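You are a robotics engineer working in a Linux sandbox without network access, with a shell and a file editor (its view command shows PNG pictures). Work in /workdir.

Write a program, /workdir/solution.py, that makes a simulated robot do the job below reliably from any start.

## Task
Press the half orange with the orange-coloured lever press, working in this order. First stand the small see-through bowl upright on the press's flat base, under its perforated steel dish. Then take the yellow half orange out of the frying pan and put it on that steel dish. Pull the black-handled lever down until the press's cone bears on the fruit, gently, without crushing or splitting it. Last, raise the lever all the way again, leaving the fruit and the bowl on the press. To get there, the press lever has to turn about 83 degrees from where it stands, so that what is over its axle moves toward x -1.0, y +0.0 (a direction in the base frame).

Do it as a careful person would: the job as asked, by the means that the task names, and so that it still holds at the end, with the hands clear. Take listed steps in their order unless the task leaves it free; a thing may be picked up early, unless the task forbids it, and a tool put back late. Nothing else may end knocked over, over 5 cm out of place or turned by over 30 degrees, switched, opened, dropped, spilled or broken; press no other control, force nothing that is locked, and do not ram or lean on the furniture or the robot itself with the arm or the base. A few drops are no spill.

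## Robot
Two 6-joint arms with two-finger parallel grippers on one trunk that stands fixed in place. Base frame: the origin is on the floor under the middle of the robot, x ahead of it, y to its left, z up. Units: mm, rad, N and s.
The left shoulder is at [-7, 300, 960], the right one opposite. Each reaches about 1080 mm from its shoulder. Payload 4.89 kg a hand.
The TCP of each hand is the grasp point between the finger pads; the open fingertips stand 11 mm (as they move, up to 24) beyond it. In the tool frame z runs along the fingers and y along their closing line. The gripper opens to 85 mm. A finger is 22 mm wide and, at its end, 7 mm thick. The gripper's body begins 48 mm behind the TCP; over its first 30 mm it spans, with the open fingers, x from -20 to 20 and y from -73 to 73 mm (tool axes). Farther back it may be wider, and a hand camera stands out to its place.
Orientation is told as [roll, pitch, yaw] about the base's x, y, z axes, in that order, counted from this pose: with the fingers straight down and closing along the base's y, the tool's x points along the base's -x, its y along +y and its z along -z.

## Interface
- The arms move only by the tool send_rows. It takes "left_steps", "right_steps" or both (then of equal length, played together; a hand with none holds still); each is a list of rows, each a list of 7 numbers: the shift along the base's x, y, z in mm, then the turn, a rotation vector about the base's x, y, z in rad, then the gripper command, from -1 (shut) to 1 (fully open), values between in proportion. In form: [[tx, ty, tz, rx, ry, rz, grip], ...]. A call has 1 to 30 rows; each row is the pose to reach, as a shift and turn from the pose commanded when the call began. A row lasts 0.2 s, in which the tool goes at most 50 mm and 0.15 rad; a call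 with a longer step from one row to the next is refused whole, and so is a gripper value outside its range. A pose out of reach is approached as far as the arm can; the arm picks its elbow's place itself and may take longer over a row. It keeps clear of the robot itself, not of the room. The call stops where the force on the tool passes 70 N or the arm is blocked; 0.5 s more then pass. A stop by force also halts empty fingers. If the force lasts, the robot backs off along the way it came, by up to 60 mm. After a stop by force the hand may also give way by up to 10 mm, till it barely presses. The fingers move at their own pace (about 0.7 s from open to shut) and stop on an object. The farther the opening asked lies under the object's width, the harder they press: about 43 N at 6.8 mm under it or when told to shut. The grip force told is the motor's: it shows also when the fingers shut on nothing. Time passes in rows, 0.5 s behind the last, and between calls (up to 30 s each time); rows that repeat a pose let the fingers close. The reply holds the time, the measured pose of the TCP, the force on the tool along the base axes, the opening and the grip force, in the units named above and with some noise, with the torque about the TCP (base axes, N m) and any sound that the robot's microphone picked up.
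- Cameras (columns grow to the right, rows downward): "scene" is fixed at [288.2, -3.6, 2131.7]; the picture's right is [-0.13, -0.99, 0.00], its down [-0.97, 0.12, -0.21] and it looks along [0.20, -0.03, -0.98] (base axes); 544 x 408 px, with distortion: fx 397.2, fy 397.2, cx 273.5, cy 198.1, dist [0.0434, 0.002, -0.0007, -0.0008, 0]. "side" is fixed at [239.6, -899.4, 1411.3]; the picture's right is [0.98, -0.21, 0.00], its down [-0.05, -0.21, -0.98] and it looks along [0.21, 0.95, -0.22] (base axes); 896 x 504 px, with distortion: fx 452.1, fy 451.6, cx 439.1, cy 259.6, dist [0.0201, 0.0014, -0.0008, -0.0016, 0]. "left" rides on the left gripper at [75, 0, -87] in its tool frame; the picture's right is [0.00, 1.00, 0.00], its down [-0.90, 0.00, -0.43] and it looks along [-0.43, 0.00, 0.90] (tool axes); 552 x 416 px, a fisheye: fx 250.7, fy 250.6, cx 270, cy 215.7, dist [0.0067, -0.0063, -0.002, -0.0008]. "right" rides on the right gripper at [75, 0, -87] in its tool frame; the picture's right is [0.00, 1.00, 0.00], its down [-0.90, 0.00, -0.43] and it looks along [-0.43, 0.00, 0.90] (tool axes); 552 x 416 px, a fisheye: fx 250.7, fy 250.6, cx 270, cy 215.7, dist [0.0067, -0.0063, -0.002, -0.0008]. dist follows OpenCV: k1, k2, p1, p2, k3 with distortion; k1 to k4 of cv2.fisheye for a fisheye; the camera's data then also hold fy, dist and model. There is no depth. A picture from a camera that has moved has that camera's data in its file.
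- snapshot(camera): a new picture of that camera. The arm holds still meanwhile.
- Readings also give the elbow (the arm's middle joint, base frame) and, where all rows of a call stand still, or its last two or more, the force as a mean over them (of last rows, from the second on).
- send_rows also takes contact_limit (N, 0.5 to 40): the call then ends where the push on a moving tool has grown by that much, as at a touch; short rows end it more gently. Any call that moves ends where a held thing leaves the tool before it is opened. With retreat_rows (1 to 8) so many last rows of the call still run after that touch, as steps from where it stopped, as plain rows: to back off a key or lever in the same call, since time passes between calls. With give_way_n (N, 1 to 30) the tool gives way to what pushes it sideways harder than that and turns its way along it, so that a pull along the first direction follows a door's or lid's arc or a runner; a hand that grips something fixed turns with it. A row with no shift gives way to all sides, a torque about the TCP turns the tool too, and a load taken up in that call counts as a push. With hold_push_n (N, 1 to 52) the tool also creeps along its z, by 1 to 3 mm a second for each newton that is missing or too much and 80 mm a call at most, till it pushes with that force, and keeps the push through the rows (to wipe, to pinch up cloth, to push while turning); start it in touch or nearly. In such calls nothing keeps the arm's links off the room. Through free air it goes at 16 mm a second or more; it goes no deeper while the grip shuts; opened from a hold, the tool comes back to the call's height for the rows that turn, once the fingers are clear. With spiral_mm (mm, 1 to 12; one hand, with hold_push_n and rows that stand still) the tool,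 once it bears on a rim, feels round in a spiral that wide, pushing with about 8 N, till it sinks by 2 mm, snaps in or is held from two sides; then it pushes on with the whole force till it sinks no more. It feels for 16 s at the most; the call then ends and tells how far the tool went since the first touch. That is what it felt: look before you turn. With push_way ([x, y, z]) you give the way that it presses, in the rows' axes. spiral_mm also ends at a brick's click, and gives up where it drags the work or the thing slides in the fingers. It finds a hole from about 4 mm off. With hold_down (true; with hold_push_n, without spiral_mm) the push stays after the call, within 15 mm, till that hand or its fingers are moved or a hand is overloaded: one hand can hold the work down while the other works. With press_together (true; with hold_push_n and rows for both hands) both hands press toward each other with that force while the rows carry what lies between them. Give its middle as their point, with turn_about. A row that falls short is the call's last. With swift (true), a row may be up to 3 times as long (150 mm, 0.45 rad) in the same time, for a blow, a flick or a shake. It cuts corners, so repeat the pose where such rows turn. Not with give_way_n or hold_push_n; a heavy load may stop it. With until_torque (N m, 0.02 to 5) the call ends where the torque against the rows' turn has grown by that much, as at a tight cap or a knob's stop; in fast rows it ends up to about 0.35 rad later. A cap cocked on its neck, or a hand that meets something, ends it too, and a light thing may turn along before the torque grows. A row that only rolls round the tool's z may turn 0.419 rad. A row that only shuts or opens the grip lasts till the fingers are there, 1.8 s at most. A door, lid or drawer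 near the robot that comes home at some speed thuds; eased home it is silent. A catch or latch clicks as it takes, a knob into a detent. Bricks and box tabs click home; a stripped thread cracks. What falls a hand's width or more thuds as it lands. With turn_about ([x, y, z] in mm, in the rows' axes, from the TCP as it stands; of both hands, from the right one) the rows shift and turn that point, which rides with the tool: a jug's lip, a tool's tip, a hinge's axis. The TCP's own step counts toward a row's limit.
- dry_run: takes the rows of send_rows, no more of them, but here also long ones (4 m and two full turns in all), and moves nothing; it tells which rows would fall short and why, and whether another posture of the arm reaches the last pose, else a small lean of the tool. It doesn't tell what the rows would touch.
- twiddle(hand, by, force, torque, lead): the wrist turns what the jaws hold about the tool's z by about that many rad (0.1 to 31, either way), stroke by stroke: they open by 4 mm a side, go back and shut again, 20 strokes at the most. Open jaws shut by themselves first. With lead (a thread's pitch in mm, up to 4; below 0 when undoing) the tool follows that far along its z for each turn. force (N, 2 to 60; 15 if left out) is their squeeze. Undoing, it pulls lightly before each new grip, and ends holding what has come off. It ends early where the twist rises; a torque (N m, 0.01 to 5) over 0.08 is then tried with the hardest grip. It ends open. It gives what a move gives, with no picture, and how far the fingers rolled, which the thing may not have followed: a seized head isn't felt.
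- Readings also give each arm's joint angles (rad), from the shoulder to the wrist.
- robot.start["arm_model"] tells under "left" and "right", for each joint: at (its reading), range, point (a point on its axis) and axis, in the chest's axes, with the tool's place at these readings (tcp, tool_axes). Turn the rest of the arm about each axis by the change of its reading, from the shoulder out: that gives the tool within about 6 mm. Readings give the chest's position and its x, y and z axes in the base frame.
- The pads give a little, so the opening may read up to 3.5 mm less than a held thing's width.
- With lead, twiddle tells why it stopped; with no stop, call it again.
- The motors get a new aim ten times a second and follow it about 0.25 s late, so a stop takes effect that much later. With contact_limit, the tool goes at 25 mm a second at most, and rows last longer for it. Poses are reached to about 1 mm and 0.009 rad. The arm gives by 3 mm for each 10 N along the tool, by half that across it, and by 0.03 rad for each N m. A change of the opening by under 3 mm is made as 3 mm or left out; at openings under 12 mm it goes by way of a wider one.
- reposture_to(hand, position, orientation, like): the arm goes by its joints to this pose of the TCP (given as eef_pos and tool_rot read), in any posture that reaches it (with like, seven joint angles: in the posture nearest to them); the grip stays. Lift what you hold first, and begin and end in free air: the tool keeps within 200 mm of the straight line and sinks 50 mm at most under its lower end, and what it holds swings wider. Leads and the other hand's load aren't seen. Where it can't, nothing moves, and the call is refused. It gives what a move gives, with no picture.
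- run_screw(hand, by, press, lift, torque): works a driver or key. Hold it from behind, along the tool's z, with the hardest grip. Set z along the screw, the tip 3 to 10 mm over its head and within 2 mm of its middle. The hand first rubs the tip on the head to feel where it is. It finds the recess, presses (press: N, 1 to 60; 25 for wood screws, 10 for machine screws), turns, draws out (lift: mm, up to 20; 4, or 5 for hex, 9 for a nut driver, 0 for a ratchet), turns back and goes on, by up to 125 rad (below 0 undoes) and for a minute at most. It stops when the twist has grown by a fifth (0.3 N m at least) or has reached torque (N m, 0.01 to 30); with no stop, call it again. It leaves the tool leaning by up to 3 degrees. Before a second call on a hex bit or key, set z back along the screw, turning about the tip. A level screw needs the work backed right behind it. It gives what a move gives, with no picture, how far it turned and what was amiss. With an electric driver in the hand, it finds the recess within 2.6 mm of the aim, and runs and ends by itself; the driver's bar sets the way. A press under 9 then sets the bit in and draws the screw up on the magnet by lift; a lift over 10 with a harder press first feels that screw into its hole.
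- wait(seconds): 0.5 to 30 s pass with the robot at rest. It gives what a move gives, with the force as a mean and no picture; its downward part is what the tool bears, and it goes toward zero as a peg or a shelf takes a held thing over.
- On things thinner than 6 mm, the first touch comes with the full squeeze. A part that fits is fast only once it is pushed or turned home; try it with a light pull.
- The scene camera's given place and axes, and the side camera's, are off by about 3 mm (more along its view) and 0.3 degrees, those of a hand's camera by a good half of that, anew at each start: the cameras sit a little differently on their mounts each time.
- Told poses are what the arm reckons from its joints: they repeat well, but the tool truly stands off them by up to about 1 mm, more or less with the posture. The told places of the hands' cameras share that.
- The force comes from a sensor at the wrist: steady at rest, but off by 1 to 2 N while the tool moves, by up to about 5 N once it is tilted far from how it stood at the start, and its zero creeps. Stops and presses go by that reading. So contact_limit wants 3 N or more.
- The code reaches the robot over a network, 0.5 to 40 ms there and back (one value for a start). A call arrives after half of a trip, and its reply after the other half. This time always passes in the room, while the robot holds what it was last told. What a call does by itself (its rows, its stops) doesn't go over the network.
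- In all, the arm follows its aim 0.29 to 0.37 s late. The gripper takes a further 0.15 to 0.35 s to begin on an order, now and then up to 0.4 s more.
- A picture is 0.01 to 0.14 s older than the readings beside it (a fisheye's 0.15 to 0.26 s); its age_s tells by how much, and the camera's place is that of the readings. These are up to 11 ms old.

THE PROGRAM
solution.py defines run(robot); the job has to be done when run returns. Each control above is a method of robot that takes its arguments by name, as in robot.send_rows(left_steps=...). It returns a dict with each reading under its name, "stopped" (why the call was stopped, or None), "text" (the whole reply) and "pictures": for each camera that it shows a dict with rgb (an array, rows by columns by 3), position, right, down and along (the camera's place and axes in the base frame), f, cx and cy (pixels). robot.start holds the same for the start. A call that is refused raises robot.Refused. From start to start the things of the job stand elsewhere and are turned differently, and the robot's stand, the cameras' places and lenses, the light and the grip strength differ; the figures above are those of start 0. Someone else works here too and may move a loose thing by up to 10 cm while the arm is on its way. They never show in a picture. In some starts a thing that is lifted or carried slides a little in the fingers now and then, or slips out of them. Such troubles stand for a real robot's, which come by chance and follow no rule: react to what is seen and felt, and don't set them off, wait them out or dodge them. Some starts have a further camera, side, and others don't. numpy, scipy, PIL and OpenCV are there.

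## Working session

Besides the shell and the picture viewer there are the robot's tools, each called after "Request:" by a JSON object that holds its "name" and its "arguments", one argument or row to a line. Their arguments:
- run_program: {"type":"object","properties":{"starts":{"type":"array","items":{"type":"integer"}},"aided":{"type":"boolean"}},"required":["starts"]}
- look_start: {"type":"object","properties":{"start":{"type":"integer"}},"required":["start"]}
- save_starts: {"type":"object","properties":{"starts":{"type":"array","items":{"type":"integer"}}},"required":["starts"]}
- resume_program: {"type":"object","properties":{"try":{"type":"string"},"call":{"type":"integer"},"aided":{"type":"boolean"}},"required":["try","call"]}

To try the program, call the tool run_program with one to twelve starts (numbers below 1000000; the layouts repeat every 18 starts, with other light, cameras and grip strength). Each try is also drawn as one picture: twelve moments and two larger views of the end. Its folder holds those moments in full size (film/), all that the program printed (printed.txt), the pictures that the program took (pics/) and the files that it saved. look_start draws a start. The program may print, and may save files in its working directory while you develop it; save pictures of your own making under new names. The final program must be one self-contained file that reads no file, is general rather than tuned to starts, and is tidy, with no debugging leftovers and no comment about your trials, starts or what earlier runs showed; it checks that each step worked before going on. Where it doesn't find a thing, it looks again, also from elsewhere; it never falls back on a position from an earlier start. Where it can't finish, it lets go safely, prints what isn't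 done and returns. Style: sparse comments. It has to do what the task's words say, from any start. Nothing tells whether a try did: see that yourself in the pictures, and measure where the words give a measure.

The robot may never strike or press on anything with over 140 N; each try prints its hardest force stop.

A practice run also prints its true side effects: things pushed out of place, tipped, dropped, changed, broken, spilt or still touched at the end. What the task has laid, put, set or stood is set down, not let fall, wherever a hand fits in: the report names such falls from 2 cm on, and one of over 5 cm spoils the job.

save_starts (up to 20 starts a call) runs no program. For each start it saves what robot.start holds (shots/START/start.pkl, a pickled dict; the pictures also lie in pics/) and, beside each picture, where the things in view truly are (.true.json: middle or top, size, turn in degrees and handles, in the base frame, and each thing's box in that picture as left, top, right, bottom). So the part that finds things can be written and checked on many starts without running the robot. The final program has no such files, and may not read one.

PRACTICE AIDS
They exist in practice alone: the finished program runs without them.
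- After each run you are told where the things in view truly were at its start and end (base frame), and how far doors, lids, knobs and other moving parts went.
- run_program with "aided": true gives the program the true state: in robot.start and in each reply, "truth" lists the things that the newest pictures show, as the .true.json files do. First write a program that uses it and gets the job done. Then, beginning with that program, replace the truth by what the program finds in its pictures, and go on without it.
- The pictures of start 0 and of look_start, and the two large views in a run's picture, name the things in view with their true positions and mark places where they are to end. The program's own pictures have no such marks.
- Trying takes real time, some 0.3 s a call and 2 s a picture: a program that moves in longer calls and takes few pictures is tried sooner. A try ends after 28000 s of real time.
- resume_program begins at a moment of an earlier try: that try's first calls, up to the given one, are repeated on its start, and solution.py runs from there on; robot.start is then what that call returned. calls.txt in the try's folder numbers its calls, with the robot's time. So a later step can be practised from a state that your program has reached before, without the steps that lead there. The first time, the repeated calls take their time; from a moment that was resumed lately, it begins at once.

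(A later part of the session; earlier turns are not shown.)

```bash
cd /workdir && cat mk.sh && wc -l src/*.py && cat src/d_job.py
```

```text
#!/bin/bash
# mk.sh [dev parts...]  builds solution.py from src/ plus optional dev parts
cd /workdir; cat src/?_*.py > solution.py; for p in "$@"; do cat dev/$p.py >> solution.py; done
  406 src/a_core.py
   83 src/b_view.py
  187 src/c_see.py
  473 src/d_job.py
 1149 total


# ---------------------------------------------------------------- the job

BOWL_PLACE = np.array([-6.0, 0.0, BASE_TOP + BOWL_HEIGHT])
FRUIT_PLACE = np.array([0.0, 0.0, DISH_TOP])
WALL_LEAN = np.radians(15)  # lean of the fingers at which the pinched bowl hangs level
PROP_TILT = np.radians(38)  # tilt of the fruit when it leans on the pan's wall
EDGE_GRIP = fingertip(64) + 0.7  # from the TCP to the cut face of a fruit that was pinched lying flat
FRUIT_PINCH, LEVER_PUSH = 8.5, 8.0  # N
FRUIT_STIFFNESS = 5.0  # N per mm between the pads
REST = np.array([-120.0, 120.0, 330.0]), FINGERS_DOWN


def choices(*ranges):
    return np.array(list(itertools.product(*ranges)), float).T


def rim_grip(rim, azimuth, sway, side, lean):
    azimuth, sway, side, lean = np.broadcast_arrays(azimuth, sway, side, lean)
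    sway, side, lean = sway[..., None], side[..., None], lean[..., None]
    out, along = heading(azimuth), heading(azimuth + np.pi / 2)
    down = -out * np.sin(lean) - Z * np.cos(lean)
    return rim + (BOWL_RADIUS - 1) * out - 4 * Z, axes_from(down * np.cos(sway) - along * np.sin(sway), side * along)


def on_edge(spot, axes, tilt):
    """Tips a grip from above so that the fruit stands over a spot with its low edge just off the floor."""
    axes = turn(tilt * unit(np.cross(Z, axes[..., 0]))) @ axes
    return backed((spot + (FRUIT_RADIUS * np.sin(tilt) + 1) * Z, axes), EDGE_GRIP)


def handle_grip(angle):
    line, across = lever_line(angle), lever_line(angle - np.pi / 2)
    z = unit(-Y - 0.18 * across - 0.47 * line)
    return PIVOT + LEVER_GRIP * line + 3 * z, axes_from(z, -line)


class Cell:
    def __init__(self, robot):
        self.robot, self.reading = robot, robot.start
        self.frame, self.room = Frame(), Room()
        self.hand, self.helper = Hand(self, "left"), Hand(self, "right")

    def snap(self, camera):
        return View(self.robot.snapshot(camera=camera)["pictures"][camera], self.frame)

    def look_at(self, target, size, distance, used, skip):
        """Takes a picture of a spot from a free place that is not near the used ones."""
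        azimuth, rise, roll = choices(np.radians(range(0, 360, 30)), np.radians([30, 45, 60, 72, 84]),
                                      np.radians(range(0, 360, 45)))
        away = heading(azimuth) * np.cos(rise)[:, None] + Z * np.sin(rise)[:, None]
        eyes = target + distance * away
        axes = axes_from(-away, heading(roll)) @ turn(0.14 * Y)
        poses = eyes - axes @ HAND_CAMERA, axes
        sight = self.room.in_sight(eyes[::8, None], target + size * ring(12), skip).mean(-1).repeat(8)
        p, r = self.hand.pose
        travel = norm(poses[0] - p) + TURN_MM * norm(turn_between(r, axes))
        gap = self.hand.clearance(poses)
        score = 100 * sight + 25 * rise + 0.5 * np.minimum(gap, 45) - 0.04 * travel - 1e3 * (gap < 18)
        for eye in used:
            score -= 60 * np.exp(-(norm(eyes - eye) / 110) ** 2)
        for index in np.argsort(-score)[:4]:
            if gap[index] >= 18 and self.hand.move(pick(poses, index)):
                break
        return self.snap("left")

    def search(self, name, notice, spots, size, distance):
        """Looks at one spot after another, each time from a new place, until the thing is noticed."""
        used = []
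        for spot in spots:
            view = self.look_at(np.array(spot, float), size, distance, used, (name,))
            used.append(view.eye)
            if notice(view):
                return
        raise Unfinished(f"the {name} is not to be seen")


class Job(Cell):
    def __init__(self, robot):
        super().__init__(robot)
        self.bowl = self.fruit = self.dome = self.lever = None
        self.steps = {"stand the bowl under the dish": self.place_bowl,
                      "put the fruit on the dish": self.place_fruit,
                      "press the fruit and raise the lever": self.press,
                      "leave bowl and fruit on the press": self.check}

    def find_press(self):
        pictures = [picture for name, picture in self.robot.start["pictures"].items() if name != "side"]
        for shift in ((0, 120, 0), (0, -180, 0), (-80, 120, 0), None):
            frame = spot_press(pictures)
            if frame is not None:
                frame, share = fit_press(pictures, frame)
                if share > 0.25:
                    self.frame = frame
                    return pictures
            if shift is None:
                raise Unfinished("the press is not to be seen")
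            for hand in (self.hand, self.helper):
                hand.slide((hand.pose[0] + np.multiply(shift, (1, hand.side, 1)), hand.pose[1]), 20, touch=10)
            pictures = [self.snap(camera).picture for camera in ("scene", "left", "right")]

    def survey(self):
        pictures = self.find_press()
        self.room.set_pan_anywhere()
        self.helper.move((np.array([-40.0, -215.0, 215.0]), axes_from(Y, Z)),
                         via=[(np.array([-180.0, -200.0, 390.0]), FINGERS_DOWN)])
        pictures.append(self.snap("right").picture)
        self.hand.move((np.array([0.0, 140.0, 340.0]), turn(-0.3 * Y) @ FINGERS_DOWN))
        pictures.append(self.snap("left").picture)
        from_hands = [picture for picture in pictures if picture.get("model") == "fisheye"]
        self.frame, share = fit_press(from_hands, self.frame)
        if share < 0.3:
            raise Unfinished("the press could not be measured")
        views = [View(picture, self.frame) for picture in pictures]
        lid = see_pot(views)
        if lid is not None:
            self.room.set_pot(lid)
        if not self.notice_pan(views[-1]):
            self.search("pan", self.notice_pan, [(110, y, PAN_RIM) for y in (300, 250, 400)], PAN_RADIUS, 280)
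        self.notice_bowl(views[-1])
        self.notice_fruit(views[-1])

    def notice_pan(self, view):
        rim = see_pan(view)
        if rim is not None:
            self.room.set_pan(rim)
        return rim is not None

    # ------------------------------------------------------------ bowl

    def notice_bowl(self, view):
        rim = see_bowl(view, self.room)
        if rim is not None:
            self.bowl = rim
            self.room.set_bowl(rim)
        return rim is not None

    def find_bowl(self):
        spots = [] if self.bowl is None else [self.bowl] * 2
        spots += [(x, y, BOWL_HEIGHT) for x, y in ((220, 80), (0, 40), (120, 100), (220, 80), (-20, 0))]
        self.search("bowl", self.notice_bowl, spots, BOWL_RADIUS, 290)

    def bowl_placed(self):
        return norm(self.bowl - BOWL_PLACE) < 20 and self.bowl[2] > BOWL_PLACE[2] - 1

    def bowl_route(self, option):
        """A path for the bowl from just above where it stands to just before its place, and the grip there."""
        hand, (azimuth, sway, side, _) = self.hand, option
        p, r = rim_grip(self.bowl, azimuth, sway, side, WALL_LEAN)
        wall = np.vstack([(radius + 2) * ring(20) - (depth - 2) * Z for radius, depth in BOWL_BODY])
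        rim, upright = (self.bowl - p) @ r, r[2]

        def level_and_low(pose):
            height = (pose[0] + pose[1] @ rim)[..., 2]
            return 12 * (1 - (pose[1] @ upright)[..., 2]) + 2e-5 * (height - 80) ** 2

        ends = np.radians(range(100, 231, 10))
        places = rim_grip(BOWL_PLACE + 6 * heading(ends), ends, sway, side, WALL_LEAN + 0.09)
        gap = hand.clearance(places, 8, ("base", "bowl"))
        end = np.argmax(gap - 4 * np.abs(ends - 2.8) - np.abs(ends - azimuth))
        place = pick(places, end)
        outside = place[0] + 28 * heading(ends[end]) + 16 * Z, place[1]
        turns = np.radians([165, 150, 145]) if azimuth > 1.7 else (azimuth, azimuth, (azimuth + ends[end]) / 2)
        spots = np.array([(140, 95, 140), (50, 95, 120), (-30, 60, 85)])
        via = [rim_grip(spot, angle, sway, side, WALL_LEAN)
               for spot, angle in zip(spots, turns) if spot[0] < self.bowl[0] - 30]
        load = np.c_[(self.bowl + wall - p) @ r, np.full(len(wall), 3.0)]
        with hand.carrying("bowl", load, 8):
            lifts = rim_grip(self.bowl + 7 * ring(12) + 22 * Z, np.full(12, azimuth), *option[1:])
            crowding = np.exp(-hand.gaps(lifts)[0] / 8).sum(-1)
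            path = hand.plan(pick(lifts, crowding.argmin()), outside, via, level_and_low)
        return path and (path, place, load)

    def bowl_grips(self):
        options = choices(np.radians(range(-90, 270, 10)), np.radians(range(-20, 21, 5)), (1, -1), np.radians([11, 15]))
        grips = rim_grip(self.bowl, *options)
        gap = np.min([self.hand.clearance(backed(grips, back), 38, ("counter", "base", "bowl"))
                      for back in (0, 25, 50)], 0)
        azimuth, sway, side, lean = options
        score = (np.minimum(gap, 28) - 20 * np.abs(sway + 0.1) - 25 * (WALL_LEAN - lean)
                 + 3 * side - 5 * np.abs(azimuth - 2.8))
        score[gap < 4] = -np.inf
        for _ in range(5):
            best = np.argmax(score)
            if score[best] == -np.inf:
                return
            yield options[:, best]
            score[(np.abs(azimuth - azimuth[best]) < 0.3) & (side == side[best])] = -np.inf

    def reach_bowl(self):
        """Hovers over the rim and looks once more; gives the grip and the route if the bowl is still there."""
        for ceiling, option in itertools.product((170, 400), self.bowl_grips()):
            route = self.bowl_route(option)
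            if route and route[0][0][:, 2].max() < ceiling and self.hand.move(backed(rim_grip(self.bowl, *option), 50)):
                expected, points = self.bowl, route[0][0]
                if self.notice_bowl(self.snap("left")) and norm(self.bowl - expected) < 8:
                    points += np.clip(1 - np.arange(len(points)) / 16, 0, 1)[:, None] * (self.bowl - expected)
                    return rim_grip(self.bowl, *option), route
                break
        return None

    def take_bowl(self, grip):
        hand = self.hand
        if hand.play(stack([hand.pose, backed(grip, 35), grip]), 5, touch=4):
            hand.grip(0)
            if 3 < hand.read("width") < 16:
                return True
            hand.grip(38)
        hand.slide(backed(hand.pose, 45), touch=8)
        return False

    def carry_bowl(self, path, place, load):
        hand = self.hand
        with hand.carrying("bowl", load):
            return (hand.slide(pick(path, 0), touch=8) and hand.follow(path)
                    and hand.slide(raised(place, 3), step=3, touch=5))

    def release_bowl(self):
        hand = self.hand
        if hand.read("width") > 3:
            hand.slide(raised(hand.pose, 35 - hand.pose[0][2]), step=2, touch=3.5)
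        hand.grip(24)
        p, r = hand.pose
        out = unit(r[:, 1] * (1, 1, 0)) * -np.sign(r[2, 1])
        self.bowl = p - (BOWL_RADIUS - 1) * out + 4 * Z
        self.room.set_bowl(self.bowl)
        tipping = [turn(angle * np.cross(Z, out)) @ r for angle in (0.25, 0.4)]
        if not hand.move(backed((p + 22 * Z, tipping[1]), 45), via=[(p + 16 * Z + 2 * out, tipping[0])]):
            hand.slide(backed(hand.pose, 45), touch=6)
        self.bowl[2] = self.room.floor(self.bowl * (1, 1, 0)) + BOWL_HEIGHT

    def place_bowl(self):
        for _ in range(8):
            self.find_bowl()
            if self.bowl_placed():
                return
            self.hand.grip(38)
            reached = self.reach_bowl()
            if reached and self.take_bowl(reached[0]):
                try:
                    self.carry_bowl(*reached[1])
                finally:
                    self.release_bowl()
        raise Unfinished("the bowl could not be brought to its place")

    # ------------------------------------------------------------ fruit

    def notice_fruit(self, view):
        self.notice_pan(view)
        seen = see_fruit(view, self.room)
        if seen is not None:
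            self.fruit, self.dome = seen
            self.room.set_fruit(self.fruit)
        return seen is not None

    def find_fruit(self):
        pan = self.room.pan - 30 * Z
        spots = [] if self.fruit is None else [self.fruit + 15 * Z] * 2
        spots += [pan, pan, (0, 60, 60), (220, 80, 20), (0, 240, STOVE_TOP), FRUIT_PLACE + 15 * Z]
        self.search("fruit", self.notice_fruit, spots, FRUIT_RADIUS, 230)

    def fruit_placed(self):
        return norm(self.fruit - FRUIT_PLACE) < 8 and self.dome[2] > 0.95

    def flat_in_pan(self):
        return self.dome[2] > 0.99 and self.room.floor(self.fruit) == PAN_FLOOR

    def dome_grip(self, point, axis, width, propping=False):
        """The freest grip along a dome's axis with the fingers closing along a level line."""
        hand, axes = self.hand, axes_from(np.tile(-axis, (36, 1)), ring(36))
        grips = np.tile(point, (36, 1)), axes
        score = np.min([hand.clearance(backed(grips, back), width, ("fruit",)) for back in (12, 30, 50)], 0)
        score += np.minimum(hand.gaps(backed(grips, 40), width, ("fruit",))[0].min(-1), 30)
        if propping:
            middle = np.r_[self.room.pan[:2], PAN_FLOOR]
            gap = np.min([hand.clearance(on_edge(middle - reach * ring(36), axes, PROP_TILT), 64, ("fruit",))
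                          for reach in (45, 66)], 0)
            score += 3 * np.minimum(gap, 14)
        return pick(grips, np.argmax(score - 3 * norm(turn_between(FINGERS_DOWN, axes)) - 200 * np.abs(axes[:, 2, 1])))

    def pinch(self):
        """Closes on the fruit firmly enough to lift it and too lightly to hurt it."""
        hand, width = self.hand, 2 * FRUIT_RADIUS - 6.5
        for _ in range(3):
            hand.grip(width)
            force = hand.read("gripper_force")
            if not 1 < force < FRUIT_PINCH:
                return force > 1
            unsqueezed = hand.read("width") + force / FRUIT_STIFFNESS
            hand.grip(width + 7)
            # Jaws that barely reach the fruit chatter on it, so they aim well under its width.
            width = min(max(unsqueezed - 5.8, 2 * FRUIT_RADIUS - 9.5), width - 1)
        return False

    def holds_fruit(self):
        return self.hand.read("gripper_force") > 2

    def take_fruit(self):
        hand, expected = self.hand, self.fruit
        hand.grip(85)
        grip = self.dome_grip(self.fruit + fingertip(76) * self.dome, self.dome, 85, self.flat_in_pan())
        seen = hand.move(backed(grip, 45)) and self.notice_fruit(self.snap("left"))
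        if not seen or norm(self.fruit - expected) > 10:
            return False
        grip = self.fruit + fingertip(76) * self.dome, axes_from(-self.dome, grip[1][:, 0])
        if hand.play(stack([hand.pose, backed(grip, 30), backed(grip, 20)]), 5, touch=4):
            hand.grip(76)
            hand.slide(backed(grip, -8), step=1, touch=3)
            if (hand.pose[0] - grip[0]) @ self.dome < 8:
                hand.slide(backed(hand.pose, fingertip(64) - fingertip(76) - 1))
                if self.pinch():
                    return True
        hand.grip(85)
        hand.slide(backed(hand.pose, 45), touch=8)
        return False

    def deepen_grip(self):
        """Lying flat, the fruit is only caught by its edge: lean it on the pan's wall and reach further round it."""
        hand = self.hand
        p, r = hand.pose
        face, out = p + EDGE_GRIP * r[:, 2], unit(-r[:, 0] * (1, 1, 0))
        middle = np.r_[self.room.pan[:2], face[2]]
        path = [on_edge(face + part * (middle + 66 * out - face), r, part * PROP_TILT) for part in np.linspace(0, 1, 5)]
        if not hand.play(stack([hand.pose, *path]), 6, touch=6):
            return False
        hand.slide(on_edge(middle + 84 * out, r, PROP_TILT), step=2, touch=4)
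        free = hand.force[2]
        for _ in range(3):
            hand.slide(raised(hand.pose, -1.5))
            if hand.force[2] > free + 1.2:
                break
        hand.grip(2 * FRUIT_RADIUS + 1)
        hand.slide((hand.pose[0] + 2.5 * out - 8 * Z, hand.pose[1]), step=1, touch=4)
        return self.pinch()

    def lift_fruit(self):
        p, r = self.hand.pose
        inward = -r[:, 2] * (1, 1, 0)
        level = p + 20 * Z + 90 * inward, axes_from(-Z, r[:, 0])
        return self.hand.play(stack([(p, r), (p + 6 * Z + 16 * inward, r), level]), 5, touch=6) and self.holds_fruit()

    def carry_fruit(self):
        hand = self.hand
        depth = fingertip(65) - 6
        place = self.dome_grip(FRUIT_PLACE + fingertip(65) * Z, Z, 72)
        over = raised(hand.pose, max(place[0][2] + 22 - hand.pose[0][2], 25))
        with hand.carrying("fruit", np.array([(*(26 * way[:2]), depth, 8) for way in ring(10)])):
            if not hand.move(raised(place, 14), [over], lambda pose: 12 * (1 + pose[1][..., 2, 2])):
                return False
        face = see_held_fruit(self.snap("left"), hand.pose[0] - depth * Z)
        if face is not None:
            hand.slide((hand.pose[0] + np.clip(FRUIT_PLACE - face, -8, 8) * (1, 1, 0), place[1]))
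        return True

    def release_fruit(self):
        hand = self.hand
        p, r = hand.pose
        self.fruit = np.r_[p[:2], self.room.floor(p)]
        if self.holds_fruit():
            hand.slide(raised(hand.pose, self.fruit[2] + 6 - p[2]), step=1.5, touch=3)
        hand.grip(76)
        hand.slide(backed(hand.pose, 38), touch=8)
        self.room.set_fruit(self.fruit)

    def place_fruit(self):
        for _ in range(10):
            self.find_fruit()
            if self.fruit_placed():
                return
            if self.take_fruit():
                try:
                    if (not self.flat_in_pan() or self.deepen_grip()) and self.lift_fruit():
                        self.carry_fruit()
                finally:
                    self.release_fruit()
        raise Unfinished("the fruit could not be brought to its place")

    # ------------------------------------------------------------ lever

    def find_lever(self):
        def notice(view):
            self.lever = see_lever(view)
            return self.lever is not None

        if not notice(self.snap("right")):
            self.search("lever", notice, [PIVOT + 120 * lever_line(angle) for angle in (1.5, 1.0, 0.4)], 40, 300)
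        if abs(self.lever - LEVER_UP) < 0.05:
            self.lever = LEVER_UP
        self.room.set_lever(self.lever)

    def swing(self, angle, step, touch):
        arc = np.linspace(self.lever, angle, int(abs(angle - self.lever) / 0.03) + 2)
        done = self.hand.play(stack([handle_grip(part) for part in arc]), step, touch)
        self.hand.grip(self.hand.opening)
        x, _, z = backed(self.hand.pose, 3)[0] - PIVOT
        self.lever = np.arctan2(z, -x)
        return done

    def take_lever(self):
        hand = self.hand
        self.find_lever()
        hand.grip(70)
        if not hand.move(backed(handle_grip(self.lever), 60)):
            return False
        if not hand.slide(handle_grip(self.lever), touch=5):
            hand.slide(backed(handle_grip(self.lever), 60), touch=8)
            return False
        hand.grip(34)
        return True

    def lower_lever(self):
        """Brings the cone down on the fruit and holds a light push on it."""
        hand = self.hand
        if not self.swing(np.radians(22), 10, 12):
            return False
        free = hand.force[2]
        for _ in range(20):
            push = hand.force[2] - free
            if push > LEVER_PUSH - 1:
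                self.reading = self.robot.wait(seconds=2)
                return self.lever < np.radians(17)
            if push < 2 and self.lever > np.radians(13.5):
                self.swing(np.radians(4), 2, 4)
            else:
                self.swing(self.lever - min((LEVER_PUSH - push) / 2.5, 1.5) / LEVER_GRIP, 2, None)
        return False

    def raise_lever(self):
        self.swing(self.lever + 0.25, 3, None)
        self.swing(LEVER_UP - 0.06, 10, 12)
        self.swing(LEVER_UP + 0.06, 2, 4)
        self.hand.grip(70)
        self.hand.slide(backed(self.hand.pose, 70), touch=8)
        self.find_lever()

    def press(self):
        pressed = False
        for _ in range(4):
            if not pressed and not (self.notice_bowl(self.snap("right")) and self.bowl_placed()):
                self.place_bowl()
            if self.take_lever():
                try:
                    pressed = pressed or self.lower_lever()
                finally:
                    self.raise_lever()
                if pressed and self.lever == LEVER_UP:
                    return
                if not pressed:
                    self.place_fruit()
        raise Unfinished("the lever is not all the way up" if pressed else "the cone did not come to bear on the fruit")

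    def check(self):
        self.find_fruit()
        if norm(self.fruit - FRUIT_PLACE) > 15:
            self.place_fruit()
        self.place_bowl()

    def withdraw(self):
        if self.room.pan is not None:
            self.hand.move(REST)


def run(robot):
    job = Job(robot)
    try:
        job.survey()
        for name, step in list(job.steps.items()):
            step()
            del job.steps[name]
    except (Unfinished, robot.Refused) as trouble:
        print(f"Not done: {'; '.join(job.steps)} ({trouble})")
    job.withdraw()
```

```bash
cd /workdir && ls runs/050_start63/ && cat runs/050_start63/log.txt | head -150
```

```text
calls.txt
film
film.png
log.pkl
log.txt
pics
printed.txt
solution.py
  PLAN [ -40. -215.  215.] 52.2 mid 89.3 len 740 top 585 0.0s
 7 r follow<move 28 [ -39.5 -214.9  215. ] w 85.3 0.0 F [-0.3  0.8  0.4] 
  SNAP 0 right survey clear  [208.9 105.1  20.7] t0 orange [111.3 275.3 142.7] t0 95.0
  PLAN [  0. 140. 340.] 17.8 mid 48.5 len 365 top 585 0.0s
 11 l follow<move 14 [ -0.2 139.9 340.4] w 85.3 0.0 F [-1.3 -0.9  0.4] 
  SNAP 1 left survey clear  [208.9 105.1  20.7] t0 orange [111.3 275.3 142.7] t0 95.0
  SEE pot [286.5 -36.5  67. ] 0.0s
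  SEE pan [107.4 278.5 170. ] 0.8s
  SEE bowl [208. 107.  47.] 0.9s
  SEE pan [107.4 278.5 170. ] 0.3s
  SEE fruit (array([110.5, 279. , 129. ]), array([0., 0., 1.])) 0.0s
  PLAN [189.  152.  244.2] 50.5 mid 56.7 len 275 top 343 0.0s
 15 l follow<move 11 [188.6 152.4 244. ] w 85.3 0.1 F [-0.8 -0.8  0.9] 
  FRAME [ 590.1 -159.9  859.2] 0.009431102389375513 dish in it [ -0.1  -0.1 172.8]
  SNAP 2 left find_bowl clear  [207.9 104.9  23.8] t0 orange [109.9 274.9 145.8] t0 95.0
  SEE bowl [206.6 106.   47. ] 0.5s
 18 l grip<place_bowl 3 [188.7 152.5 243.9] w 38.4 0.0 F [-1.2 -0.8  0.9] 
  PLAN [-94.3  32.1  73. ] 8.8 mid 12.3 len 435 top 142 0.1s
  PLAN [140.2  82.6  90.4] 18.0 mid 31.6 len 325 top 244 0.0s
 20 l follow<move 10 [160.6  89.6 131.3] w 38.4 0.0 F [-0.9 -1.2  1.5] 
 23 l follow<move 8 [139.9  81.9  89.8] w 38.4 0.1 F [-0.5 -1.4  1.5] 
  FRAME [ 590.1 -159.9  859.2] 0.009431102389375513 dish in it [ -0.1  -0.1 172.8]
  SNAP 3 left reach_bowl clear  [178.9  66.9  23.8] t0 orange [109.9 274.9 145.8] t0 95.0
  SEE bowl [177.2  65.1  47. ] 0.5s
  PLAN [123.3 126.2 233.1] 14.3 mid 23.3 len 175 top 233 0.0s
 27 l follow<move 6 [140.8  91.7 133.6] w 38.4 0.0 F [-0.6 -1.9  1. ] 
 28 l follow<move 6 [123.1 126.5 233.5] w 38.4 0.1 F [-0.7 -1.7  0.9] 
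  SNAP 4 left find_bowl clear  [178.9  66.9  23.8] t0 orange [109.9 274.9 145.8] t0 95.0
  SEE bowl [180.   65.2  47. ] 0.5s
 30 l grip<place_bowl 3 [123.  126.4 233.5] w 38.4 0.0 F [-0.8 -1.6  1. ] 
  PLAN [-94.3  32.1  73. ] 9.3 mid 24.9 len 665 top 242 1.2s
  PLAN [-94.3  32.1  73. ] 15.0 mid 25.9 len 1135 top 237 2.2s
  PLAN [-94.3  32.1  73. ] 9.3 mid 24.9 len 665 top 242 1.8s
  PLAN [128.7 112.8  91.3] 2.9 mid 13.4 len 395 top 233 0.7s
 37 l follow<move 7 [139.3 110.1 175.4] w 38.4 0.0 F [-0.8 -0.9  1.1] 
 44 l follow<move 25 [128.5 112.9  91.2] w 38.4 0.0 F [-0.2 -0.9  0.8] 
  SNAP 5 left reach_bowl clear  [178.9  66.9  23.8] t0 orange [109.9 274.9 145.8] t0 95.0
  SEE bowl [178.2  67.6  47. ] 0.5s
 47 l take_bowl<place_bowl 11 [139.7 113.6  43.3] w 38.4 0.1 F [-1.1 -0.8  1. ] 
 49 l grip<take_bowl<place_bowl 3 [139.7 113.6  43.5] w 8.0 19.3 F [-1.  -1.2  1. ] 
 51 l slide<carry_bowl 6 [142.9 107.5  64.2] w 7.6 19.9 F [-0.8 -1.8  0.2] 
 56 l follow<carry_bowl 13 [147.3 112.7 175.3] w 7.1 19.4 F [-0.8 -1.   0.8] 
 58 l follow<carry_bowl 6 [106.7 138.3 222.1] w 7.1 19.8 F [-0.4 -1.   0.5] 
 60 l follow<carry_bowl 5 [ 75.8 148.8 236.4] w 7.1 19.9 F [-1.1 -1.4  0.8] 
 63 l follow<carry_bowl 9 [-22.8 167.4 236.5] w 6.1 18.5 F [-1.  -1.   1.2] 
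 65 l grip<follow<carry_bowl 3 [-22.8 167.3 236.5] w 22.1 0.1 F [-0.7 -1.3  1.2] 
 66 l grip<follow<carry_bowl 3 [-22.8 167.3 236.5] w 0.0 16.8 F [-0.7 -1.3  1.3] 
  SNAP 6 right state clear  [ 17.9 121.9  43.8] t33 orange [109.9 274.9 145.8] t0 95.0
 68 l slide<follow 4 [-10.7 165.2 239.2] w 0.0 16.5 F [-1.1 -1.   0.5] 
 70 l grip<release_bowl<place_bowl 3 [-10.7 165.2 239.2] w 23.9 0.0 F [-1.5 -1.1  0.7] 
  PLAN [-35.5 180.3 295.6] 8.5 mid 10.6 len 155 top 313 0.2s
 73 l follow<move 8 [-27.4 178.3 297.8] w 23.9 0.0 F [-0.8 -1.6  0.9] 
 75 l follow<move 5 [-35.9 181.2 296.1] w 23.9 0.1 F [-1.3 -2.6  2.1] 
  PLAN [-103.2  110.6  200.3] 30.2 mid 30.2 len 230 top 296 0.0s
 78 l follow<move 10 [-102.8  110.2  199.9] w 23.9 0.1 F [-1.5 -2.2  0.9] 
  SNAP 7 left find_bowl clear  [ 17.9 121.9  43.8] t33 orange [109.9 274.9 145.8] t0 95.0
  SEE bowl [ 21.7 117.5  47. ] 0.6s
 80 l grip<place_bowl 3 [-102.7  110.3  199.9] w 38.0 0.0 F [-1.6 -2.2  1.1] 
  PLAN [-94.3  32.1  73. ] -2.8 mid 16.2 len 155 top 95 0.0s
  PLAN [-51.2 117.5  91.3] 29.4 mid 45.9 len 675 top 200 0.6s
 87 l follow<move 25 [-51.1 117.8  91.5] w 38.0 0.0 F [-1.  -0.9  0.4] 
  SNAP 8 left reach_bowl clear  [ 17.9 121.9  43.8] t33 orange [109.9 274.9 145.8] t0 95.0
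  SEE bowl None 0.6s
  PLAN [-39.6  83.6 237.7] 29.5 mid 33.9 len 225 top 238 0.0s
 90 l follow<move 9 [-39.9  83.4 237.4] w 38.0 0.1 F [-0.6 -0.6  0.3] 
  SNAP 9 left find_bowl clear  [ 17.9 121.9  43.8] t33 orange [109.9 274.9 145.8] t0 95.0
  SEE bowl [ 13.9 113.1  47. ] 0.6s
 92 l grip<place_bowl 3 [-39.8  83.4 237.5] w 38.0 0.0 F [-0.5 -0.7  0.3] 
  PLAN [-94.3  32.1  73. ] 1.6 mid 16.8 len 140 top 94 0.0s
  PLAN [-58.  125.7  91.3] 29.4 mid 47.3 len 780 top 237 0.6s
 99 l follow<move 29 [-58.1 125.4  91.4] w 38.0 0.1 F [-1.2 -0.9  1.3] 
  SNAP 10 left reach_bowl clear  [ 17.9 121.9  43.8] t33 orange [109.9 274.9 145.8] t0 95.0
  SEE bowl None 0.6s
  PLAN [-40.5 144.6 240.2] 29.4 mid 32.8 len 165 top 240 0.0s
 102 l follow<move 7 [-40.2 144.9 240.4] w 38.0 0.1 F [-1.  -0.9  0.8] 
  SNAP 11 left find_bowl clear  [ 17.9 121.9  43.8] t33 orange [109.9 274.9 145.8] t0 95.0
  SEE bowl [ 16.  118.9  47. ] 0.6s
 104 l grip<place_bowl 3 [-40.2 144.8 240.3] w 38.0 0.1 F [-1.  -0.8  0.7] 
  PLAN [-94.3  32.1  73. ] -4.2 mid 17.8 len 175 top 96 0.1s
  PLAN [-56.5 110.5  91.1] 29.0 mid 43.2 len 625 top 240 0.1s
 109 l follow<move 23 [-56.3 110.8  91. ] w 38.0 0.0 F [-1.1 -0.6  0.7] 
  SNAP 12 left reach_bowl clear  [ 17.9 121.9  43.8] t33 orange [109.9 274.9 145.8] t0 95.0
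  SEE bowl None 0.6s
  PLAN [-45.1  65.  233.1] 28.4 mid 28.6 len 260 top 233 0.0s
 113 l follow<move 11 [-45.4  65.5 233.1] w 38.0 0.1 F [-0.8 -0.4 -0.7] 
  SNAP 13 left find_bowl clear  [ 17.9 121.9  43.8] t33 orange [109.9 274.9 145.8] t0 95.0
  SEE bowl [ 14.2 117.2  47. ] 0.6s
 115 l grip<place_bowl 3 [-45.4  65.4 233.3] w 38.0 0.0 F [-0.8 -0.5 -0.7] 
  PLAN [-94.3  32.1  73. ] -2.5 mid 14.4 len 140 top 94 0.0s
  PLAN [-58.4 125.6  91.1] 29.0 mid 49.1 len 790 top 234 0.7s
 122 l follow<move 29 [-58.2 125.5  91.3] w 38.0 0.0 F [-1.  -1.3  1. ] 
  SNAP 14 left reach_bowl clear  [ 17.9 121.9  43.8] t33 orange [109.9 274.9 145.8] t0 95.0
  SEE bowl [ 20. 119.  47.] 0.6s
 126 l take_bowl<place_bowl 12 [-39.  129.6  42.6] w 38.0 0.1 F [-1.5 -0.8  1.7] 
 128 l grip<take_bowl<place_bowl 3 [-38.  127.2  45.9] w 10.7 19.9 F [-0.3 -4.4  5.1] 
 130 l slide<carry_bowl 5 [-40.4 122.9  58.7] w 10.5 19.9 F [-0.7 -3.3  0.3] : the force on the tool changed by as much
 132 l slide<release_bowl 13 [-40.9 123.   48.1] w 10.1 20.0 F [-0.9 -2.1  1.4] : the force on the tool changed by as much
 134 l grip<release_bowl<place_bowl 3 [-40.9 123.   48.1] w 23.5 0.0 F [-0.6 -1.5  0.8] 
  PLAN [-68.4 124.  105.7] 8.5 mid 8.5 len 120 top 106 0.6s
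 137 l follow<move 9 [-64.6 121.8 100.6] w 23.5 0.0 F [-0.8 -1.1  1.1] 
 139 l follow<move 3 [-67.9 124.6 105.5] w 23.5 0.2 F [-1.8 -2.1  1.3] 
  PLAN [  7.7 156.6 244.9] 32.0 mid 38.5 len 210 top 245 0.0s
 141 l follow<move 9 [  7.1 156.4 245.1] w 23.5 0.1 F [-1.1 -0.6 -0.1] 
  SNAP 15 left find_bowl clear  [ 13.9 122.9  42.8] t32 orange [109.9 274.9 145.8] t0 95.0
  SEE bowl None 0.6s
  PLAN [-114.7  102.   200.3] 58.6 mid 66.7 len 210 top 245 0.0s
 144 l follow<move 9 [-115.   101.7  200.2] w 23.5 0.0 F [-1.8 -1.6  1. ] 
  SNAP 16 left find_bowl clear  [ 13.9 122.9  42.8] t32 orange [109.9 274.9 145.8] t0 95.0
  SEE bowl [ 20.7 118.9  47. ] 0.6s
 147 l grip<place_bowl 3 [-114.8  101.7  200.1] w 37.6 0.0 F [-1.7 -1.6  1.2] 
  PLAN [-94.3  32.1  73. ] -4.2 mid 16.9 len 180 top 96 0.1s
  PLAN [-51.9 110.5  91.1] 28.9 mid 48.5 len 625 top 200 0.0s
 152 l follow<move 24 [-51.4 110.5  91.4] w 37.6 0.2 F [-0.6 -0.9  1.1] 
  SNAP 17 left reach_bowl clear  [ 13.9 122.9  42.8] t32 orange [109.9 274.9 145.8] t0 95.0
  SEE bowl None 0.7s
  PLAN [-43.1  74.8 234.7] 28.8 mid 31.2 len 255 top 235 0.0s
 156 l follow<move 10 [-43.   75.  234.4] w 37.6 0.0 F [-0.6 -0.7  0.2] 
  SNAP 18 left find_bowl clear  [ 13.9 122.9  42.8] t32 orange [109.9 274.9 145.8] t0 95.0
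  SEE bowl [ 14.2 115.   47. ] 0.6s
 158 l grip<place_bowl 3 [-43.   75.  234.5] w 37.6 0.2 F [-0.7 -0.8  0.4] 
  PLAN [-94.3  32.1  73. ] -0.3 mid 15.8 len 140 top 94 0.0s
  PLAN [-57.7 127.7  91.3] 29.2 mid 47.3 len 785 top 235 0.6s
 165 l follow<move 29 [-58.1 127.9  91.6] w 37.6 0.1 F [-1.2 -0.9  1.1] 
  SNAP 19 left reach_bowl clear  [ 13.9 122.9  42.8] t32 orange [109.9 274.9 145.8] t0 95.0
  SEE bowl [ 21.7 115.3  47. ] 0.5s
 169 l take_bowl<place_bowl 12 [-36.9 125.5  43.2] w 37.6 0.1 F [-0.8 -1.7  1.3] 
 171 l grip<take_bowl<place_bowl 3 [-37.4 124.7  44.7] w 12.8 20.2 F [-1.2 -2.9  3.7] 
 172 l slide<carry_bowl 6 [-37.6 119.   61.1] w 10.5 19.7 F [-0.9 -4.3 -2.1] 
 179 l follow<carry_bowl 16 [-93.9  33.   74.7] w 9.7 19.1 F [-1.2 -1.4  1.6] 
 182 l slide<carry_bowl 12 [-67.8  22.7  60. ] w 9.7 19.8 F [-0.4 -1.2  1.4] 
 184 l slide<release_bowl 14 [-67.7  22.4  52.3] w 9.7 20.1 F [-0.6 -1.9  2.8] : the force on the tool changed by as much
 186 l grip<release_bowl<place_bowl 3 [-67.7  22.5  52.3] w 23.9 0.0 F [-0.9 -1.7  1.4] 
  PLAN [-96.7  33.  107.1] 2.9 mid 2.9 len 120 top 107 0.5s
 190 l follow<move 9 [-103.2   34.9   99.4] w 23.9 0.0 F [-1.4 -1.7  2.2] 
 191 l follow<move 3 [-96.9  32.8 106.9] w 23.9 0.1 F [-1.7 -2.8  2.2] 
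  SNAP 20 right state clear  [-15.1  23.9  37.8] t0 orange [109.9 274.9 145.8] t0 95.0
```

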